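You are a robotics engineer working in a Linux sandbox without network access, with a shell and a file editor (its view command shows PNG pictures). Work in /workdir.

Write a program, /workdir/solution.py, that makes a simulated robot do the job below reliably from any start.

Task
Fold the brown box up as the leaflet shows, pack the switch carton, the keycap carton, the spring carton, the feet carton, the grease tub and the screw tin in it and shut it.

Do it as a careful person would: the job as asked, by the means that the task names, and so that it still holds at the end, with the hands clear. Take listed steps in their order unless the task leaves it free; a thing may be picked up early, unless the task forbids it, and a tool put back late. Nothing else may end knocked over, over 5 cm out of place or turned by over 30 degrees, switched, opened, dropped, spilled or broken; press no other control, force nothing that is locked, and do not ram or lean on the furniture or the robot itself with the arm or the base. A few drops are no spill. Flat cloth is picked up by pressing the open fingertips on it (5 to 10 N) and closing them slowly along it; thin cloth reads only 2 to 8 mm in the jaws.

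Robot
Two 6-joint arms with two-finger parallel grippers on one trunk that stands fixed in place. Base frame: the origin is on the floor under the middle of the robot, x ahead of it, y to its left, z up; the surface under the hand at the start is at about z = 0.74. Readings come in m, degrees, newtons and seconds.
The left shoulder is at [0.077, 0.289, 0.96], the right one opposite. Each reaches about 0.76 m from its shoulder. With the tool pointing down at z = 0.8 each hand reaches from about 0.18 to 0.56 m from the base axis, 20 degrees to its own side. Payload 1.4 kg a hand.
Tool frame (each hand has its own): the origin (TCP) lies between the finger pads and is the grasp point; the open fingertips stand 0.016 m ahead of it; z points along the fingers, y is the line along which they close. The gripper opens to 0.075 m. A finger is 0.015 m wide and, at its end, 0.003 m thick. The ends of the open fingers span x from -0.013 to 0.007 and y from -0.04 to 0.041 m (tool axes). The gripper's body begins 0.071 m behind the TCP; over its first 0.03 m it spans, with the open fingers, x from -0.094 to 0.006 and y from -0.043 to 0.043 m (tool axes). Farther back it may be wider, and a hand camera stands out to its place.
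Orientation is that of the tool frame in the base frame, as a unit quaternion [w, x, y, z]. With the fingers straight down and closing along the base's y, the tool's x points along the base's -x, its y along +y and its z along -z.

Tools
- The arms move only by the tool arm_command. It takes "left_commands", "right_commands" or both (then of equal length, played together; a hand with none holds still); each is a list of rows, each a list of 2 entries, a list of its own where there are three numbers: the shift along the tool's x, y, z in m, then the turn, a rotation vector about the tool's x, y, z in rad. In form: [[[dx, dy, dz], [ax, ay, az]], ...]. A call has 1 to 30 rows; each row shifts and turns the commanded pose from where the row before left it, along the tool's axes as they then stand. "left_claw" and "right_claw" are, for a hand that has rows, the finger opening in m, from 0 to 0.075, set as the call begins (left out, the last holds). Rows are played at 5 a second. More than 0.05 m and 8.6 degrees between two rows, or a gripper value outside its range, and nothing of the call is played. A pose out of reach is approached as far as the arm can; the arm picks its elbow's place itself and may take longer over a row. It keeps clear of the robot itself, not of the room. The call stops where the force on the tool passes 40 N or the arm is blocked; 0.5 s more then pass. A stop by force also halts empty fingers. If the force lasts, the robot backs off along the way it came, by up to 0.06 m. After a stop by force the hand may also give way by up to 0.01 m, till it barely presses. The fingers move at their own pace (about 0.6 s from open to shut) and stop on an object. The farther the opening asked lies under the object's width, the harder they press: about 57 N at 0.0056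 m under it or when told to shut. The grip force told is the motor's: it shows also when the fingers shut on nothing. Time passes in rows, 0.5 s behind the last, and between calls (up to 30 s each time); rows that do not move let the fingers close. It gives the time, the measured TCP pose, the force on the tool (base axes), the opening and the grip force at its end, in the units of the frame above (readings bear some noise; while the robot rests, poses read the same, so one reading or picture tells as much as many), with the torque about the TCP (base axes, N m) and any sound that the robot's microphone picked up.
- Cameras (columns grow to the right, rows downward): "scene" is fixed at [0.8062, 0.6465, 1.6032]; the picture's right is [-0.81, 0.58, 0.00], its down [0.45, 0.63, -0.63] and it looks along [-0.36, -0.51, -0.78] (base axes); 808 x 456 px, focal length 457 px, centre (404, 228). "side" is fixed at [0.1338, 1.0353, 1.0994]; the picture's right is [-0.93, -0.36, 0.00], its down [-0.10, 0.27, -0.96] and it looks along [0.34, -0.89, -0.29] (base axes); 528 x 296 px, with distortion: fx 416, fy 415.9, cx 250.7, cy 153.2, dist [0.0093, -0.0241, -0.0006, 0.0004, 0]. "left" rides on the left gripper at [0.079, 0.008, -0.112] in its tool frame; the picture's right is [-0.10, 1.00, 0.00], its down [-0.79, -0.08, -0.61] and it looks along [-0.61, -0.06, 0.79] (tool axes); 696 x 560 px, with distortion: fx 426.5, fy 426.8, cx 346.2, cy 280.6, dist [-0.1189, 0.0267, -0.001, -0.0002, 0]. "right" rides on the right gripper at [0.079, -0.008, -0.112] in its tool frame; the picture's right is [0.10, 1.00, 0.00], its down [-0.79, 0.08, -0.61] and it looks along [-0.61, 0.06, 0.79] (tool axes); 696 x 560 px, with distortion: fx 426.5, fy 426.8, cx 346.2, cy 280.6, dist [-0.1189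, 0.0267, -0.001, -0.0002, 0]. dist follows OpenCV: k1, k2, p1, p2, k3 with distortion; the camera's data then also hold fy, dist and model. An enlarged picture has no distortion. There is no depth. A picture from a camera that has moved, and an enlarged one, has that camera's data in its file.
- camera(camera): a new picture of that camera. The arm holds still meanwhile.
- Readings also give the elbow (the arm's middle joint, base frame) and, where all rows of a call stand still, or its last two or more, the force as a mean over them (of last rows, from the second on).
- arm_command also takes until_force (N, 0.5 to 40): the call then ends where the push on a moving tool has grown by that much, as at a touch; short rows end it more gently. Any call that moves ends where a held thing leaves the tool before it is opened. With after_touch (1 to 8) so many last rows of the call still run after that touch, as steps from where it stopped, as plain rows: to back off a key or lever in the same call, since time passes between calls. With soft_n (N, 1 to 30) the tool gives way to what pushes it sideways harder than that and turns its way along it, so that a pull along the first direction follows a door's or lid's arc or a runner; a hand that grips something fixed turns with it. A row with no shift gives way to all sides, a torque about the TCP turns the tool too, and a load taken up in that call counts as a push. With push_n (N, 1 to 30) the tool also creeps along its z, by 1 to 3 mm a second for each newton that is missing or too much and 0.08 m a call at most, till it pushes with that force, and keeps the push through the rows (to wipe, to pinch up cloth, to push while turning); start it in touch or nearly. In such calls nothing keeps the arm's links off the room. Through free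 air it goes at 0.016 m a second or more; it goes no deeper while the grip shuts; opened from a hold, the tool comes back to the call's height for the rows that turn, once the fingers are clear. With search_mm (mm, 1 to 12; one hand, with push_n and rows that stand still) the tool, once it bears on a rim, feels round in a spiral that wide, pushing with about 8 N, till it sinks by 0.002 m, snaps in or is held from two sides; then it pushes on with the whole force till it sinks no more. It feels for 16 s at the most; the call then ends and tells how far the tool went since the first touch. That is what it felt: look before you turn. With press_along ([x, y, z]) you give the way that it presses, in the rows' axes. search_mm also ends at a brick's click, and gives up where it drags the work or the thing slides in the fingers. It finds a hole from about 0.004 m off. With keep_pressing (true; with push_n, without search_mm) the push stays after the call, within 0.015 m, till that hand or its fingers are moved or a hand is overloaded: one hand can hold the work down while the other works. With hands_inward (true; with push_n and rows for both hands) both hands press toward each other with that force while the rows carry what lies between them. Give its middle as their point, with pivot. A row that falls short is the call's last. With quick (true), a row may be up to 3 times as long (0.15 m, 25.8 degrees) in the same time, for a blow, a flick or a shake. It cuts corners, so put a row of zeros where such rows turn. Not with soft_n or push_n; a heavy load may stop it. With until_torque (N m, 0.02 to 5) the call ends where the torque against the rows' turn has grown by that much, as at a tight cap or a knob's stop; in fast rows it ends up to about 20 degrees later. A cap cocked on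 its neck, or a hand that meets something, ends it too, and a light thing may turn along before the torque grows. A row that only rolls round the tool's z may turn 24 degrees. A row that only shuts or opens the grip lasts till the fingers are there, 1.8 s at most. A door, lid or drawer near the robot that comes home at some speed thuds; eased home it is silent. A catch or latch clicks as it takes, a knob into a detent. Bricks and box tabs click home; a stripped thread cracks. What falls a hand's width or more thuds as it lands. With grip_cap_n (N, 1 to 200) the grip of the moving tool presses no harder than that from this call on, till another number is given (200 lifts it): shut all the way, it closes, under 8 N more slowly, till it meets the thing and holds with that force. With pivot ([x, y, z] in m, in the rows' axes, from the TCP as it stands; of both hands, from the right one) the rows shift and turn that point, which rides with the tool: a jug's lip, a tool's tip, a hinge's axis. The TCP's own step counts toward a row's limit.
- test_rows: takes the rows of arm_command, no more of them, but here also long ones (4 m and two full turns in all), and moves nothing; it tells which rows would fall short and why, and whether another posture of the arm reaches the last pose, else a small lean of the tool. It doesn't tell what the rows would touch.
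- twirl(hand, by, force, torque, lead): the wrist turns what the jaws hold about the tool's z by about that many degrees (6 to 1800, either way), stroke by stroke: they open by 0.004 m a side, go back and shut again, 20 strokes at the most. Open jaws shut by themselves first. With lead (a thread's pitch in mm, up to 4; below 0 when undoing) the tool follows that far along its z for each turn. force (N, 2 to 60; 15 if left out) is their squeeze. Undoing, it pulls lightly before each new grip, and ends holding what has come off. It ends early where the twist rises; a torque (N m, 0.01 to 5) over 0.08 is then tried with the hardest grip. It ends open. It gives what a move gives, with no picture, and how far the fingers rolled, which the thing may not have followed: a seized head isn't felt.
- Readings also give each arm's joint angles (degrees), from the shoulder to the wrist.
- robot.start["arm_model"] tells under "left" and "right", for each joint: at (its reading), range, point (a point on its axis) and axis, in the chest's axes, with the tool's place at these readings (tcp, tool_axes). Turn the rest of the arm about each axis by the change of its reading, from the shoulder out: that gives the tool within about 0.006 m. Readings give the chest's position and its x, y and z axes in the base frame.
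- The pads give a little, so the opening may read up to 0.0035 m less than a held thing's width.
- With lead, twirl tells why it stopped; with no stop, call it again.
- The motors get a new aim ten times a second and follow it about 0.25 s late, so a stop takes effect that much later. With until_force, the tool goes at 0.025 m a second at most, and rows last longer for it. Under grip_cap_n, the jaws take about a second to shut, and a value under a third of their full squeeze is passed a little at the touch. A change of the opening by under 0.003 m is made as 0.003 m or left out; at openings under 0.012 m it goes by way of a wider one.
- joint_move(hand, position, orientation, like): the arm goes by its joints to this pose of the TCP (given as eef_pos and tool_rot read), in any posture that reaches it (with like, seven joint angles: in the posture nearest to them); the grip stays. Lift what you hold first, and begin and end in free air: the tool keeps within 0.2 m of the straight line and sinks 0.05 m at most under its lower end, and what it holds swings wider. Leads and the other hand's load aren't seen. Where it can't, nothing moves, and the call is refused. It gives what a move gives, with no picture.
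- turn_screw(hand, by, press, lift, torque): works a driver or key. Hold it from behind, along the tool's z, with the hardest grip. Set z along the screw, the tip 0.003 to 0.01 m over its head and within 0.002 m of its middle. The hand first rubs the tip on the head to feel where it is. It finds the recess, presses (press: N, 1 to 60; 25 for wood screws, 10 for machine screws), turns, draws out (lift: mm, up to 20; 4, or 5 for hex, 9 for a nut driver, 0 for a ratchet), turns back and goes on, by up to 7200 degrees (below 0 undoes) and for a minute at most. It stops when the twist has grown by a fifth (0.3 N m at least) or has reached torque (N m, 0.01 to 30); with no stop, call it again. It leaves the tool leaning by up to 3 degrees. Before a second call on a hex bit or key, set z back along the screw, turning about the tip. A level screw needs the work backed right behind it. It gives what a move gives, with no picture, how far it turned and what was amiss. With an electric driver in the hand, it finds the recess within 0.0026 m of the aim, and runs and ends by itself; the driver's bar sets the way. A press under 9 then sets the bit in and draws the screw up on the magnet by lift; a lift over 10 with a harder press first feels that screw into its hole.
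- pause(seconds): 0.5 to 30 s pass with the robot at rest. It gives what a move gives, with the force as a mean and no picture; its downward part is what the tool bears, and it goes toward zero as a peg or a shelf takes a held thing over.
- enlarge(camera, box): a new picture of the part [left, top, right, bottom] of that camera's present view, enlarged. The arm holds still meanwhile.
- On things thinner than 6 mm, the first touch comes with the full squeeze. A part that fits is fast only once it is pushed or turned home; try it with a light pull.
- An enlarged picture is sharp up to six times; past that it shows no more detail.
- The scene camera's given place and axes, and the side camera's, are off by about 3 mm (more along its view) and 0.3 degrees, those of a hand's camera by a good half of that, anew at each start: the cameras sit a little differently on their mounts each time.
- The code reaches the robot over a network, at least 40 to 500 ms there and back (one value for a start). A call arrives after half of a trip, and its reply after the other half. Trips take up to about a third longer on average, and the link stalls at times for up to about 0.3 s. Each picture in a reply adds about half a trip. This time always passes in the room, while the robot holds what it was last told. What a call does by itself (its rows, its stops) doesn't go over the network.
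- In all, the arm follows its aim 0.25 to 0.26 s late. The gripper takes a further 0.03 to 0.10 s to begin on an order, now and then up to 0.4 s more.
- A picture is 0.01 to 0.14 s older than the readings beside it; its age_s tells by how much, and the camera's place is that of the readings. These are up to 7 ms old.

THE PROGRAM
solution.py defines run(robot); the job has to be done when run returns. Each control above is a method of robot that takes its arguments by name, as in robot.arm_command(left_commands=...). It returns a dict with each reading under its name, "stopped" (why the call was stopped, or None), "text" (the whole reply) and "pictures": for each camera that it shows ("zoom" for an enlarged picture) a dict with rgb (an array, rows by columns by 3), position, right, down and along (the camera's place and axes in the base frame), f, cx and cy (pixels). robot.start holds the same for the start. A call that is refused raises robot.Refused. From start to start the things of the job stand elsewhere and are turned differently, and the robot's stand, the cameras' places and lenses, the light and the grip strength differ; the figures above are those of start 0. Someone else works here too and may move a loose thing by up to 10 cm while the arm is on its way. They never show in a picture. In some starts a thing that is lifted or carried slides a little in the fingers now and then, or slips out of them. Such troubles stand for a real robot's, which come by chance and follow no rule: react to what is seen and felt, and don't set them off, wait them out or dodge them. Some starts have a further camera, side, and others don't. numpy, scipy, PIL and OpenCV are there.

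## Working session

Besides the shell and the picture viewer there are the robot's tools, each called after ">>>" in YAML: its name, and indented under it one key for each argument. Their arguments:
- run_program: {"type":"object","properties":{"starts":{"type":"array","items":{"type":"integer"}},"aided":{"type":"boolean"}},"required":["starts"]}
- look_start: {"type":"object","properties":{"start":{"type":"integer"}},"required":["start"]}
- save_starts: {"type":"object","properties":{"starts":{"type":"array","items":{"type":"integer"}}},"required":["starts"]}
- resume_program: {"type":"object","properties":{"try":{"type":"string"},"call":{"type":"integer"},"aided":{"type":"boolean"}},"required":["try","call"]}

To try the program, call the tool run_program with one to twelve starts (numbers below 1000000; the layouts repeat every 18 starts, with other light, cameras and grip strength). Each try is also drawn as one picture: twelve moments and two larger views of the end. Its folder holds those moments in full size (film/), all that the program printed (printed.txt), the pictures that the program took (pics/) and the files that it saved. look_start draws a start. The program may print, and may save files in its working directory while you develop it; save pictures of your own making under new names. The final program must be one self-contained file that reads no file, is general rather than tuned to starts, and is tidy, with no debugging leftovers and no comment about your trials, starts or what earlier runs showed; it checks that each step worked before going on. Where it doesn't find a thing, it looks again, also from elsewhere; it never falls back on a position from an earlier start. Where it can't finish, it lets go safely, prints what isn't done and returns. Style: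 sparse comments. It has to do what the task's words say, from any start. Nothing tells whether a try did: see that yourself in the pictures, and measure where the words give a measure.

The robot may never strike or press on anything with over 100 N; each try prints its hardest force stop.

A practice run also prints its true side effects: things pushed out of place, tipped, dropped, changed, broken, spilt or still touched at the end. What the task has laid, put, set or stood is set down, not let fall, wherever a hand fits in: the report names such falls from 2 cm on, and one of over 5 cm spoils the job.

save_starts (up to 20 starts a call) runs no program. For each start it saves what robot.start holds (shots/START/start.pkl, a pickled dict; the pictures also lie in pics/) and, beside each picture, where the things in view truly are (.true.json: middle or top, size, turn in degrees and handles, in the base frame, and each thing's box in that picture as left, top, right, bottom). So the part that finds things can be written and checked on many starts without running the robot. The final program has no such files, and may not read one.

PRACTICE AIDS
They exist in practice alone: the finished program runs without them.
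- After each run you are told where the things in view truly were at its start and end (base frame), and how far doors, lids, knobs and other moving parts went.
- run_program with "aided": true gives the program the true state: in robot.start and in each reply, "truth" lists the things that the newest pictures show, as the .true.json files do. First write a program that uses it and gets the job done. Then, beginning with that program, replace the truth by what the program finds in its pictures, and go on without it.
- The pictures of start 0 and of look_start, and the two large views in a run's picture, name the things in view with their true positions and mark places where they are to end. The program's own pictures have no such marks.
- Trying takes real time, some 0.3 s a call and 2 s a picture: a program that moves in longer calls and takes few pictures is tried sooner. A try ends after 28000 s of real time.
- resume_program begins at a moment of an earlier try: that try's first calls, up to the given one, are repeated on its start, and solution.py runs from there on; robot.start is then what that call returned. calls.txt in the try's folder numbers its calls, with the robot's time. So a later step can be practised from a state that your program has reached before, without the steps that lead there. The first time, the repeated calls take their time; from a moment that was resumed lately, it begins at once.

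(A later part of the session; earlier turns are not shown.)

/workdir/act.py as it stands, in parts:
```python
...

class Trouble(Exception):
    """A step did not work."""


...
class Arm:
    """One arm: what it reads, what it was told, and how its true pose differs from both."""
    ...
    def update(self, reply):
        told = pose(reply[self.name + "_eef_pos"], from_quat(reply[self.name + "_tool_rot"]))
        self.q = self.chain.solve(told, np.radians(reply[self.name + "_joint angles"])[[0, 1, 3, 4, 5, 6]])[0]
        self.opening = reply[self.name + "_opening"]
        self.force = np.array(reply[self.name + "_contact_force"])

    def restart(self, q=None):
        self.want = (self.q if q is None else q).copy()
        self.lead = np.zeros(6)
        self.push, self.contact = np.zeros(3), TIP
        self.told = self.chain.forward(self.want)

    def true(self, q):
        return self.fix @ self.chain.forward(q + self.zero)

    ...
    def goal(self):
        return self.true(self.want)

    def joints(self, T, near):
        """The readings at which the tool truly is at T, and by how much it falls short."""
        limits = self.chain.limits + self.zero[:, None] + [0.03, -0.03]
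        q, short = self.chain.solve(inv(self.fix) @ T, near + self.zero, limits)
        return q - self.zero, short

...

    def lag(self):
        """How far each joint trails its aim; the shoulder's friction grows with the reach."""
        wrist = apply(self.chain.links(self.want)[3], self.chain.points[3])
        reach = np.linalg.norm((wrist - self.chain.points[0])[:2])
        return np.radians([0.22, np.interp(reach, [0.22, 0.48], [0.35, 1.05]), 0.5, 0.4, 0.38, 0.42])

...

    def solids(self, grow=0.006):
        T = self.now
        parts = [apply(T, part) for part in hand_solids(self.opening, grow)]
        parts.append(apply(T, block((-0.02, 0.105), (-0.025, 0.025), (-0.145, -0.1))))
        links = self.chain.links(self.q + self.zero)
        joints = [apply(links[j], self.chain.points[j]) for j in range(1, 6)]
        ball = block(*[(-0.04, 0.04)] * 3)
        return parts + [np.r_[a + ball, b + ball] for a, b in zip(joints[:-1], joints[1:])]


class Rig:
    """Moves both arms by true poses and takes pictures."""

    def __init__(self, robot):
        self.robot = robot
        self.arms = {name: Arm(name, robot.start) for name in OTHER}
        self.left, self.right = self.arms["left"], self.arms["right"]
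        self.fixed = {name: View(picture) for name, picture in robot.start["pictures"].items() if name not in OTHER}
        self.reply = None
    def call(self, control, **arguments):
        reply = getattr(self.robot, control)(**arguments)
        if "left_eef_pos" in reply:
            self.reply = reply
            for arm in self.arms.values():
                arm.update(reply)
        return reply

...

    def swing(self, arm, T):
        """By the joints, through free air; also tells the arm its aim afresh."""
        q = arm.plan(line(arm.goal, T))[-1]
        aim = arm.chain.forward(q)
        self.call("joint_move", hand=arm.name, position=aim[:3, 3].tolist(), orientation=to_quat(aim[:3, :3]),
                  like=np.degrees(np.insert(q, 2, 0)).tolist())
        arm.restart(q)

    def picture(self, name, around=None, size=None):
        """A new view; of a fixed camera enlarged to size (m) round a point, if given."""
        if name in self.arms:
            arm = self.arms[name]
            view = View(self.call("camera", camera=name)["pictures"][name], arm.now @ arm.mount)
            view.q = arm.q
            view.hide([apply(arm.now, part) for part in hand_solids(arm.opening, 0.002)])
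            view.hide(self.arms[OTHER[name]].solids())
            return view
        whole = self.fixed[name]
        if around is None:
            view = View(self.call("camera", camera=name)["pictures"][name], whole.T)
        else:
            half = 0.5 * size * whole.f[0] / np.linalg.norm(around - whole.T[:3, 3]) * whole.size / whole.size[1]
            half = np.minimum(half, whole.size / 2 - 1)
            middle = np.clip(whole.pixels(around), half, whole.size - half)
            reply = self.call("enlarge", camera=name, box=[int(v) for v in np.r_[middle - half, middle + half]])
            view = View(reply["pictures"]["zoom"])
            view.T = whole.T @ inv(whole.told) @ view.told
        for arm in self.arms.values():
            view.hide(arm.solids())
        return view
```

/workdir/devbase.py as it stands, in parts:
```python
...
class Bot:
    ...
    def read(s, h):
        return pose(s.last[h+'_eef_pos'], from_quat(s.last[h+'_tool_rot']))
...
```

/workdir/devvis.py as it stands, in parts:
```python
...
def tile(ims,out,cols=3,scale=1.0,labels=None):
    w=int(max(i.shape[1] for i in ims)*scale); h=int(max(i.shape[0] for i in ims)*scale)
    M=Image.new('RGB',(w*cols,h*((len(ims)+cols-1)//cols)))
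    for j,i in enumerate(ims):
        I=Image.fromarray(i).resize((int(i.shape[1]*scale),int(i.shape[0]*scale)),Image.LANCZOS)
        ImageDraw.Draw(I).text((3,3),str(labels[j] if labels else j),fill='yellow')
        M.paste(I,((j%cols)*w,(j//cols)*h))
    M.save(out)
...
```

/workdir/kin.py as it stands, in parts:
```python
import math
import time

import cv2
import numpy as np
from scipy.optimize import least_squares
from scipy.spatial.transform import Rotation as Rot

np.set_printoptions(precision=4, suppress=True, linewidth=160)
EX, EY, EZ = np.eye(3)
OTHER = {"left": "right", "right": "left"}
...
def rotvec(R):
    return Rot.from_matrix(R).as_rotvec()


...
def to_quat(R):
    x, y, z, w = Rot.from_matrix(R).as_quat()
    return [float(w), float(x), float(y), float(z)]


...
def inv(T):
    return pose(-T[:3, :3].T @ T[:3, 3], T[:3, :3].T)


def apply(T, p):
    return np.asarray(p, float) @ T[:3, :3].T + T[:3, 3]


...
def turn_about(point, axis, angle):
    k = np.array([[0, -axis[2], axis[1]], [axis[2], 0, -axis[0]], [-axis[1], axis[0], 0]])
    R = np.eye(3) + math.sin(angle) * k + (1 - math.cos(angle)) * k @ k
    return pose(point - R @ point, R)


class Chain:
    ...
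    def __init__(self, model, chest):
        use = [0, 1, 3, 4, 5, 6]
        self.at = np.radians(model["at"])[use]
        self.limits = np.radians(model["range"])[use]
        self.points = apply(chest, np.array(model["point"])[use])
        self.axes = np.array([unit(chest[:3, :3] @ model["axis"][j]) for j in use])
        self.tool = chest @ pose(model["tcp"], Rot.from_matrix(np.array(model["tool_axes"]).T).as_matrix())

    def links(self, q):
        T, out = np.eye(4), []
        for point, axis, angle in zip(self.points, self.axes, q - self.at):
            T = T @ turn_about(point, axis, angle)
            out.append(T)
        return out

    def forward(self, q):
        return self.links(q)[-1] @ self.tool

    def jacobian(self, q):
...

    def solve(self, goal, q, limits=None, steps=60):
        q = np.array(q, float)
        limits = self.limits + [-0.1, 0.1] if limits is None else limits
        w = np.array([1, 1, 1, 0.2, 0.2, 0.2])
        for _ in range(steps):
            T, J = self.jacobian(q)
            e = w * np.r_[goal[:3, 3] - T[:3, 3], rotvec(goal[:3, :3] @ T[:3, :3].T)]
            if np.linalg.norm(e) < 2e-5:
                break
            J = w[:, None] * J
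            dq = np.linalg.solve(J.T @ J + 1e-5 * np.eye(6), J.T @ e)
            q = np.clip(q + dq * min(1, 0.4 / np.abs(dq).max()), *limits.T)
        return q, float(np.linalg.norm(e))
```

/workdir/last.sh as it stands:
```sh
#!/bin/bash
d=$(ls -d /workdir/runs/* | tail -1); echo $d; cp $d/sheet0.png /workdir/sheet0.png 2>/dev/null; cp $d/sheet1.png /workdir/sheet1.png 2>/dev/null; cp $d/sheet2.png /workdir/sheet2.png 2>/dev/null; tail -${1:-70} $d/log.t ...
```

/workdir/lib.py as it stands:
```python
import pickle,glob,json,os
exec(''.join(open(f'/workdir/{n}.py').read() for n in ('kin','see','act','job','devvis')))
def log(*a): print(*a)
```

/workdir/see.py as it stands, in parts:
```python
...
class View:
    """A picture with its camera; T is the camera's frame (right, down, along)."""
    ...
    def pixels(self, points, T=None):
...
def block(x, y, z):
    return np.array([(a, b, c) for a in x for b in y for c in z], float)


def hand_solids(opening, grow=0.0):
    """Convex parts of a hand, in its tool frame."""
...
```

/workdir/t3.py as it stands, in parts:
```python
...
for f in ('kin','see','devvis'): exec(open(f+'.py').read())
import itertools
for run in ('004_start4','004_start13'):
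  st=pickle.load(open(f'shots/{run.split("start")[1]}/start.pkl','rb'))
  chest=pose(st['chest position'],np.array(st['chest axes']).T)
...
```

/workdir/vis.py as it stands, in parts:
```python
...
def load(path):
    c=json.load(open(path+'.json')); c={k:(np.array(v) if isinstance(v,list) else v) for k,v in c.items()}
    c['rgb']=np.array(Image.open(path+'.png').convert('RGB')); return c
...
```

>>> resume_program:
  try: "013_start4"
  call: 221
  aided: true

```text
start 4: the program ran to its end; ended at 341 s after 28 calls; force stops 0; side effects: none; picture: runs/014_start4/film.png
truly, at the start (base frame, m): brown box middle [0.457, 0.197, 0.741], turned -11.0 degrees; switch carton middle [0.389, -0.084, 0.762], turned -93.0 degrees; brown box inside top [0.457, 0.199, 0.743], turned -11.0 degrees; keycap carton middle [0.479, -0.169, 0.763], turned -93.0 degrees; spring carton middle [0.579, -0.095, 0.761], turned -93.0 degrees; feet carton middle [0.384, -0.164, 0.761], turned -93.0 degrees; grease tub middle [0.484, -0.089, 0.762], turned -93.0 degrees; screw tin middle [0.574, -0.175, 0.761], turned -93.0 degrees; brown box left front ear middle [0.311, 0.115, 0.741], turned to -0.0 degrees (shut 90.0, open 0.0); brown box left side middle [0.331, 0.221, 0.741], turned to 0.0 degrees (shut 90.0, open 0.0); brown box front wall middle [0.437, 0.091, 0.741], turned to -0.0 degrees (shut 90.0, open 0.0); brown box wall top middle [0.431, 0.061, 0.741], turned to -0.0 degrees (shut 90.0, open 0.0); brown box inner wall middle [0.426, 0.032, 0.741], turned to -0.0 degrees (shut 90.0, open 0.0); brown box left back ear middle [0.351, 0.326, 0.741], turned to 0.0 degrees (shut 90.0, open 0.0); brown box back wall middle [0.477, 0.303, 0.741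], turned to -0.0 degrees (shut 90.0, open 0.0); brown box right front ear middle [0.563, 0.068, 0.741], turned to -0.0 degrees (shut 90.0, open 0.0)
truly, at the end (base frame, m): brown box middle [0.448, 0.186, 0.742], turned -11.0 degrees; switch carton middle [0.389, -0.084, 0.762], turned -93.0 degrees; brown box inside top [0.449, 0.188, 0.743], turned -11.0 degrees; keycap carton middle [0.479, -0.169, 0.763], turned -93.0 degrees; spring carton middle [0.579, -0.095, 0.761], turned -93.0 degrees; feet carton middle [0.384, -0.164, 0.761], turned -93.0 degrees; grease tub middle [0.484, -0.089, 0.762], turned -93.0 degrees; screw tin middle [0.574, -0.175, 0.761], turned -93.0 degrees; brown box left side middle [0.34, 0.208, 0.767], turned to 69.9 degrees (shut 90.0, open 0.0); brown box left back ear middle [0.361, 0.313, 0.766], turned to 0.0 degrees (shut 90.0, open 0.0); brown box left front ear middle [0.319, 0.102, 0.766], turned to -0.0 degrees (shut 90.0, open 0.0); brown box back wall middle [0.47, 0.292, 0.741], turned to -0.0 degrees (shut 90.0, open 0.0); brown box front wall middle [0.427, 0.08, 0.742], turned to 0.1 degrees (shut 90.0, open 0.0); brown box left lid wing middle [0.375, 0.419, 0.742], turned to 0.0 degrees (shut 90.0, open 0.0); brown box wall top middle [0.421, 0.05, 0.742], turned to 0.0 degrees (shut 90.0, open 0.0); brown box lid middle [0.49, 0.393, 0.741], turned to 0.0 degrees (shut 90.0, open 0.0)
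truly, parts that move: brown box left front ear turns from 90 (shut) to 0 (open) degrees: -0 at the start, -0 to -0 on the way, -0 at the end; brown box left side turns from 90 (shut) to 0 (open) degrees: 0 at the start, 0 to 119.2 on the way, 69.9 at the end; brown box front wall turns from 90 (shut) to 0 (open) degrees: -0 at the start, -0 to 0.3 on the way, 0.1 at the end; brown box wall top turns from 90 (shut) to 0 (open) degrees: -0 at the start, -0 to -0 on the way, 0 at the end; brown box inner wall turns from 90 (shut) to 0 (open) degrees: -0 at the start, -0 to -0 on the way, 0 at the end; brown box left back ear turns from 90 (shut) to 0 (open) degrees: 0 at the start, 0 to 0 on the way, 0 at the end; brown box back wall turns from 90 (shut) to 0 (open) degrees: -0 at the start, -0 to 0.2 on the way, -0 at the end; brown box right front ear turns from 90 (shut) to 0 (open) degrees: -0 at the start, -0 to 0.2 on the way, 0.2 at the end
```

```bash
cd /workdir && ./last.sh
```

```text
/workdir/runs/014_start4
locate left 0.45 89.0 [2.38 3.1  0.55] [-0.15 -0.19  1.08]
     left tip [-111.3   19.4   11.5] lag [-1.2 -0.6  0. ] F [-1.8 -0.3 -0.5] open 40.0 grip 0.0 q [ 26.  17. 152. -10.  96. -79.]
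[0] ready | x 0.4482 y 0.1851 yaw -11.4 z 0.742 tilt 0 near=54
     left tip [-105.1   19.4   13.1] lag [ 2.3 -0.6  0.3] F [-0.9 -1.3 -0.7] open 2.0 grip 59.7 q [ 26.  18. 151. -11.  96. -79.]
       torque [ 0.03 -0.08  0.04] phi -25.6075
[1] shut | x 0.4494 y 0.1859 yaw -11.1 z 0.742 tilt 0 near=64
     left tip [-100.2   18.7   15.4] lag [ 1.3 -1.3  1.4] F [-1.9  1.1  7.7] open 2.0 grip 60.4 q [ 22.  28. 123.  32.  90. -82.]
       torque [-0.26 -0.16 -0.07] phi -0.5001
[2] 0 | x 0.4492 y 0.1859 yaw -11.0 z 0.741 tilt 0 near=89
     left tip [-96.5  18.6  15.9] lag [ 1.4 -1.4  2.4] F [-1.4  0.   7.3] open 2.0 grip 60.5 q [ 20.  41. 103.  54.  87. -83.]
       torque [-0.19 -0.13  0.01] phi 14.9065
[3] 15 | x 0.4492 y 0.1859 yaw -11.0 z 0.741 tilt 0 near=104
     left tip [-92.4  17.7  15.8] lag [ 2.1 -2.3  3.7] F [-2.3  0.8  9.8] open 2.0 grip 60.1 q [ 19.  55.  81.  76.  86. -85.]
       torque [-0.52 -0.07  0.08] phi 29.703
[4] 30 | x 0.4492 y 0.1859 yaw -11.0 z 0.741 tilt 0 near=119
the left hand can't reach [0.385 0.226 0.764]
       torque [-0.11 -0.07 -0.06] phi 29.6253
       torque [-0.1  -0.03 -0.07] phi 29.7801
       torque [-0.08 -0.06 -0.04] phi 29.7801
       torque [-0.12 -0.05 -0.05] phi 29.7801
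[5] held | x 0.4492 y 0.1859 yaw -11.0 z 0.741 tilt 0 near=119
       torque [ 0.33 -0.03  0.04] phi -10.1652
[6] released | x 0.4482 y 0.1860 yaw -11.4 z 0.742 tilt 0 near=70
CHECKPOINT up call 249
```

```bash
cd /workdir
cat > t8.py <<'EOF'
from lib import *
st=pickle.load(open('shots/4/start.pkl','rb'))
c=Arm('left',st).chain
print(np.degrees(c.at)); print(np.degrees(c.limits).T); print(c.points); print(c.axes); print(c.tool)
q=np.radians([0,0,90,0,90,0]); L=c.links(q)
print('zero'); 
for j in range(6): print(apply(L[j],c.points[j]), L[j][:3,:3]@c.axes[j])
print(c.forward(q))
for n in range(18):
    st=pickle.load(open(f'shots/{n}/start.pkl','rb'))
    th={t['name']:t for f in glob.glob(f'shots/{n}/pics/*.true.json') for t in (lambda j: j['things'] if isinstance(j,dict) else j)(json.load(open(f)))}
    if n==0: print(list(th))
    b=th['brown box']; o=[k for k in th if 'leaf' in k or 'board' in k]
    print(n,b['centre'][:2],b['yaw'],st['chest position'],[(k,th[k].get('centre',th[k].get('top')),th[k].get('yaw')) for k in o])
EOF
python3 t8.py
```

```text
[30.51 14.79 83.58 81.65 89.53 30.09]
[[-148.  -88.    2.  -88.    2. -118.]
 [ 173.  118.  175.   88.  178.  118.]]
[[0.0602 0.3    0.9193]
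 [0.0774 0.2898 0.9602]
 [0.1355 0.2556 1.2155]
 [0.3518 0.1281 1.2392]
 [0.3858 0.1081 1.1651]
 [0.3517 0.1279 1.1299]]
[[ 0.      0.     -1.    ]
 [ 0.5077  0.8615  0.    ]
 [ 0.5077  0.8615  0.    ]
 [ 0.5077  0.8615  0.    ]
 [ 0.8615 -0.5077 -0.0004]
 [ 0.0045  0.0069  1.    ]]
[[-1.      0.0073 -0.0045  0.3071]
 [ 0.0073  0.9999 -0.0069  0.1273]
 [ 0.0045 -0.007  -1.      0.9991]
 [ 0.      0.      0.      1.    ]]
zero
[0.0602 0.3    0.9193] [ 0.  0. -1.]
[0.0802 0.2999 0.9602] [0. 1. 0.]
[0.0802 0.3    1.2243] [0. 1. 0.]
[0.3252 0.2999 1.2842] [ 0.  1. -0.]
[0.3993 0.3    1.3237] [ 0.0001 -0.      1.    ]
[0.4345 0.3    1.2843] [-1.      0.0001  0.    ]
[[-0.      0.0001  1.      0.5655]
 [-0.0001  1.     -0.0001  0.3   ]
 [-1.     -0.0001 -0.      1.2403]
 [ 0.      0.      0.      1.    ]]
['brown box', 'switch carton', 'brown box inside', 'keycap carton', 'spring carton', 'feet carton', 'grease tub', 'screw tin', 'brown box left front ear', 'brown box front wall', 'brown box wall top', 'brown box left side', 'brown box inner wall', 'spare parts board', 'brown box left back ear', 'brown box right front ear']
0 [0.454, 0.197] -13.0 [-0.0001, 0.0001, 0.9601] [('spare parts board', [0.472, -0.133, 0.746], -89.0)]
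1 [0.431, 0.214] 27.0 [-0.0002, 0.0001, 0.9602] [('spare parts board', [0.453, -0.131, 0.746], -93.0)]
2 [0.454, 0.204] -6.0 [0.0001, 0.0, 0.9598] []
3 [0.459, 0.234] -11.0 [-0.0001, -0.0, 0.96] [('spare parts board', [0.451, -0.128, 0.746], -91.0)]
4 [0.457, 0.197] -11.0 [0.0002, 0.0, 0.9602] []
5 [0.419, 0.167] 6.0 [0.0001, -0.0001, 0.9602] [('spare parts board', [0.475, -0.125, 0.746], -90.0)]
6 [0.49, 0.214] -26.0 [-0.0, -0.0002, 0.96] [('spare parts board', [0.474, -0.132, 0.746], -89.0)]
7 [0.472, 0.15] 8.0 [-0.0, -0.0002, 0.9601] [('spare parts board', [0.453, -0.143, 0.746], -83.0)]
8 [0.481, 0.198] 18.0 [0.0001, 0.0001, 0.9599] []
9 [0.442, 0.219] 29.0 [-0.0, 0.0001, 0.9601] []
10 [0.475, 0.222] 22.0 [-0.0001, 0.0, 0.9599] [('spare parts board', [0.472, -0.122, 0.746], -102.0)]
11 [0.414, 0.134] 6.0 [-0.0001, -0.0, 0.9599] [('spare parts board', [0.45, -0.153, 0.746], -85.0)]
12 [0.419, 0.158] 0.0 [-0.0, 0.0, 0.9599] [('spare parts board', [0.478, -0.125, 0.746], -89.0)]
13 [0.488, 0.189] 4.0 [-0.0, -0.0002, 0.9601] []
14 [0.44, 0.211] -27.0 [-0.0001, -0.0, 0.9602] []
15 [0.432, 0.218] -20.0 [-0.0001, 0.0001, 0.96] [('spare parts board', [0.497, -0.132, 0.746], -95.0)]
16 [0.484, 0.184] 6.0 [0.0002, -0.0001, 0.9601] [('spare parts board', [0.458, -0.133, 0.746], -86.0)]
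17 [0.453, 0.213] 24.0 [-0.0002, 0.0001, 0.9599] []
```

```bash
cd /workdir && cat > t9.py <<'EOF'
from lib import *
ims=[]
for n in range(18):
    st=pickle.load(open(f'shots/{n}/start.pkl','rb'))
    v=View(st['pictures']['scene'])
    xs=np.arange(0.95,0.15,-0.003); ys=np.arange(0.72,-0.33,-0.003)
    P=np.stack(np.broadcast_arrays(xs[:,None],ys[None,:],0.74),-1)
    uv=v.pixels(P).astype(np.float32)
    im=cv2.remap(v.rgb,uv,None,cv2.INTER_LINEAR)
    for x in (0.3,0.6,0.7): im[np.abs(xs-x).argmin(),::3]=(255,0,0)
    for y in (0,0.3,0.6): im[::3,np.abs(ys-y).argmin()]=(0,255,255)
    ims.append(im)
tile(ims,'tmp.png',5,1.0)
EOF
python3 t9.py
```

```text
(no output)
```

View /workdir/tmp.png

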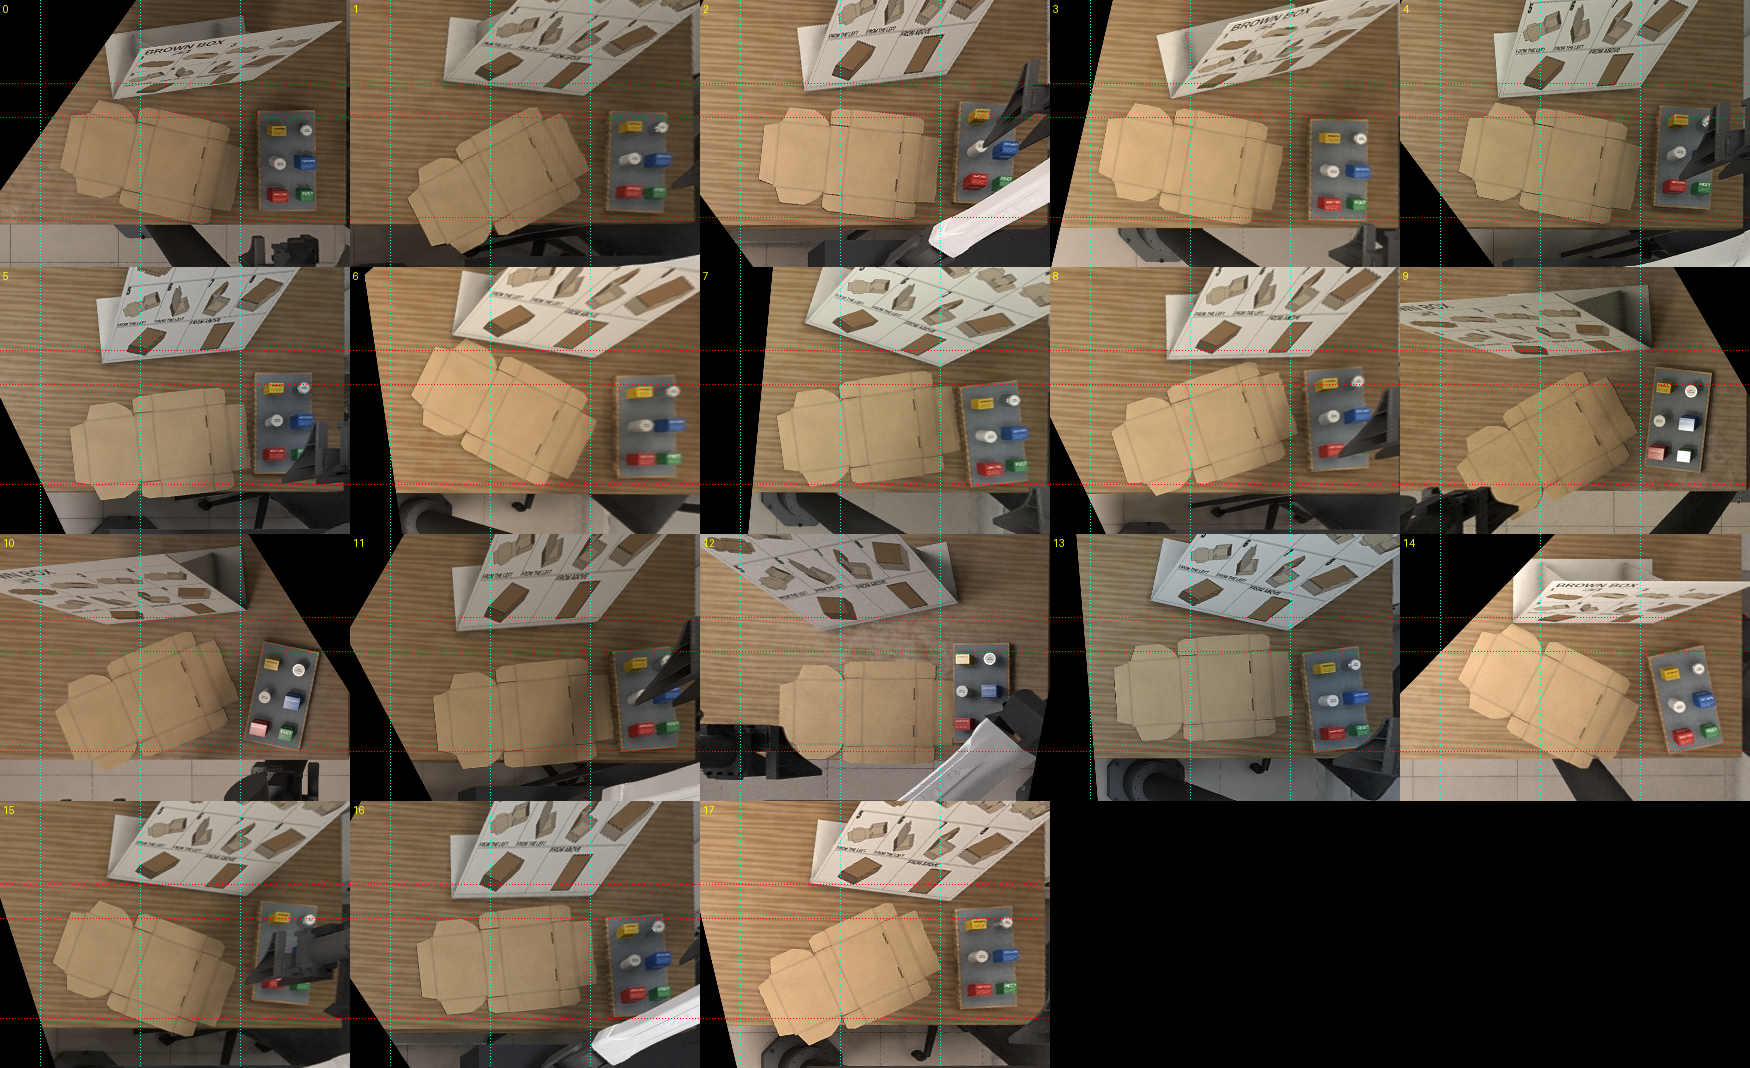

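```bash
cd /workdir && python3 - <<'EOF'
import re
k=open('kin.py').read()
k=k.replace("from scipy.optimize import least_squares\n","from scipy.optimize import least_squares\nfrom scipy.spatial import ConvexHull, cKDTree\n")
k=k.replace("import math\nimport time\n","import itertools\nimport math\n")
k=k.replace('''.T).as_matrix())

    def links(self, q):''','''.T).as_matrix())
        square = np.radians([0, 0, 90, 0, 90, 0])
        links = self.links(square)
        p = [apply(T, point) for T, point in zip(links, self.points)]
        self.signs = np.sign([links[j][:3, :3] @ self.axes[j] @ e for j, e in ((0, EZ), (4, EZ), (5, EX))])
        self.square = self.forward(square)
        self.wrist = apply(inv(self.square), [p[4][0], p[5][1], p[5][2]])
        self.bones = [complex(*d[[2, 0]]) for d in (p[1] - p[0], p[2] - p[1], p[3] - p[2], (p[4] - p[3]) * EX)]

    def links(self, q):''')
k=k[:k.index("    def solve(self")]+'''    def guess(self, goal):
        """The joints for a tool pose, their ranges aside; out of reach, the elbow comes out straight."""
        d = apply(goal, self.wrist) - self.points[0]
        heading = math.atan2(d[1], d[0])
        R = turn_about(0 * EZ, EZ, -heading)[:3, :3] @ goal[:3, :3]
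        aside, pitch = math.asin(np.clip(R[1, 2], -1, 1)), math.atan2(-R[2, 2], R[0, 2])
        pitch += 2 * math.pi * (pitch < -math.pi / 2)
        roll = (turn_about(0 * EZ, EY, pitch) @ turn_about(0 * EZ, EZ, aside))[:3, :3].T @ R @ self.square[:3, :3].T
        neck, upper, fore, hand = self.bones
        span = complex(d[2], math.hypot(d[0], d[1])) - neck - hand * np.exp(1j * pitch)
        cosine = (abs(span) ** 2 - abs(upper) ** 2 - abs(fore) ** 2) / (2 * abs(upper * fore))
        elbow = math.acos(np.clip(cosine, -1, 1)) - np.angle(fore / upper)
        shoulder = np.angle(span / (upper + fore * np.exp(1j * elbow)))
        first, fifth, sixth = self.signs * [heading, aside, math.atan2(roll[2, 1], roll[1, 1])]
        return np.array([first, shoulder, elbow + math.pi / 2, pitch - shoulder - elbow, fifth + math.pi / 2, sixth])

    def solve(self, goal, q):
        w = np.array([1, 1, 1, 0.2, 0.2, 0.2])
        for _ in range(8):
            T, J = self.jacobian(q)
            e = w * np.r_[goal[:3, 3] - T[:3, 3], rotvec(goal[:3, :3] @ T[:3, :3].T)]
            if np.linalg.norm(e) < 2e-5:
                break
            J = w[:, None] * J
            q = q + np.clip(np.linalg.solve(J.T @ J + 1e-5 * np.eye(6), J.T @ e), -0.1, 0.1)
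        return q
'''
open('kin.py','w').write(k)

a=open('act.py').read()
a=a.replace('''[[0, 1, 3, 4, 5, 6]])[0]''','''[[0, 1, 3, 4, 5, 6]])''')
i,j=a.index("    def joints(self, T, near):"),a.index("    def lag(self):")
a=a[:i]+'''    def joints(self, T):
        return self.chain.guess(inv(self.fix) @ T) - self.zero

    def room(self, q):
        """Degrees left to the nearest joint limit."""
        low, high = self.chain.limits.T
        return math.degrees(min((q - low).min(), (high - q).min(), (q[2] + self.zero[2] - 0.5) / 2))

    def plan(self, path):
        out = []
        for T in path:
            q = self.joints(T)
            if self.room(q) < 0.5:
                raise Trouble(f"the {self.name} hand can't reach {np.round(T[:3, 3], 3)}")
            out.append(self.chain.solve(inv(self.fix) @ T, q + self.zero) - self.zero)
        return out

'''+a[j:]
i,j=a.index("    def solids(self"),a.index("class Rig:")
a=a[:i]+'''    def bones(self, q):
        """The joints from the shoulder to the wrist."""
        links = self.chain.links(q + self.zero)
        joints = [apply(links[j], self.chain.points[j]) for j in range(1, 4)]
        return apply(self.fix, joints + [apply(links[5] @ self.chain.tool, self.chain.wrist)])

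    def solids(self, grow=0.006):
        ball, joints = block(*[(-0.04, 0.04)] * 3), self.bones(self.q)
        return [apply(self.now, part) for part in hand_solids(self.opening, grow) + [CAMERA]] + [
            np.r_[a + ball, b + ball] for a, b in zip(joints[:-1], joints[1:])]

    def cloud(self, q, opening):
        """Points on the fingers, points on the rest of the hand, and points along the arm's bones."""
        T, joints = self.true(q), self.bones(q)
        fingers = np.r_[FINGER + EY * opening / 2, (FINGER + EY * opening / 2) * [1, -1, 1]]
        return apply(T, fingers), apply(T, BODY), np.linspace(joints[:-1], joints[1:], 10).reshape(-1, 3)


'''+a[j:]
a=a.replace('''class Trouble(Exception):''','''def surface(solids, step=0.009):
    points = []
    for corners in solids:
        for a, b, c in corners[ConvexHull(corners).simplices]:
            n = math.ceil(max(map(np.linalg.norm, (a - b, b - c, c - a))) / step)
            points += [a + (i * (b - a) + j * (c - a)) / n for i in range(n + 1) for j in range(n + 1 - i)]
    points = np.array(points)
    return points[np.unique(np.round(points / step), axis=0, return_index=True)[1]]


CAMERA = block((-0.02, 0.105), (-0.025, 0.025), (-0.145, -0.1))
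BODY = surface(hand_solids(0)[:2] + [CAMERA], 0.012)
FINGER = surface(hand_solids(0)[5:], 0.006)
BONE = 0.038


class Trouble(Exception):''')
i,j=a.index("    def swing(self"),a.index("    def picture(self")
a=a[:i]+'''    def swing(self, arm, T):
        """By the joints, through free air; also tells the arm its aim afresh."""
        q = arm.plan([T])[0]
        aim = arm.chain.forward(q)
        self.call("joint_move", hand=arm.name, position=aim[:3, 3].tolist(), orientation=to_quat(aim[:3, :3]),
                  like=np.degrees(np.insert(q, 2, 0)).tolist())
        arm.restart(q)

'''+a[j:]
open('act.py','w').write(a)
EOF
cat > t10.py <<'EOF'
from lib import *
import time
st=pickle.load(open('shots/4/start.pkl','rb'))
for n in OTHER:
    a=Arm(n,st); c=a.chain; rng=np.random.default_rng(0); e=[]
    t=time.time()
    for i in range(500):
        q=np.radians(rng.uniform([-80,-20,40,-80,10,-110],[80,80,170,80,170,110])); T=c.forward(q); d=np.degrees(np.abs(c.guess(T)-q).max()); e.append(d)
    print(n,c.signs,np.percentile(e,[50,80,90,99]),(time.time()-t)/500)
print(len(BODY),len(FINGER))
EOF
python3 t10.py
```

```text
left [-1.  1. -1.] [  0.0173   0.024    0.0331 359.9777] 0.0001441950798034668
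right [ 1. -1.  1.] [  0.0053   0.0093   0.0124 359.9984] 0.0001409602165222168
667 615
```

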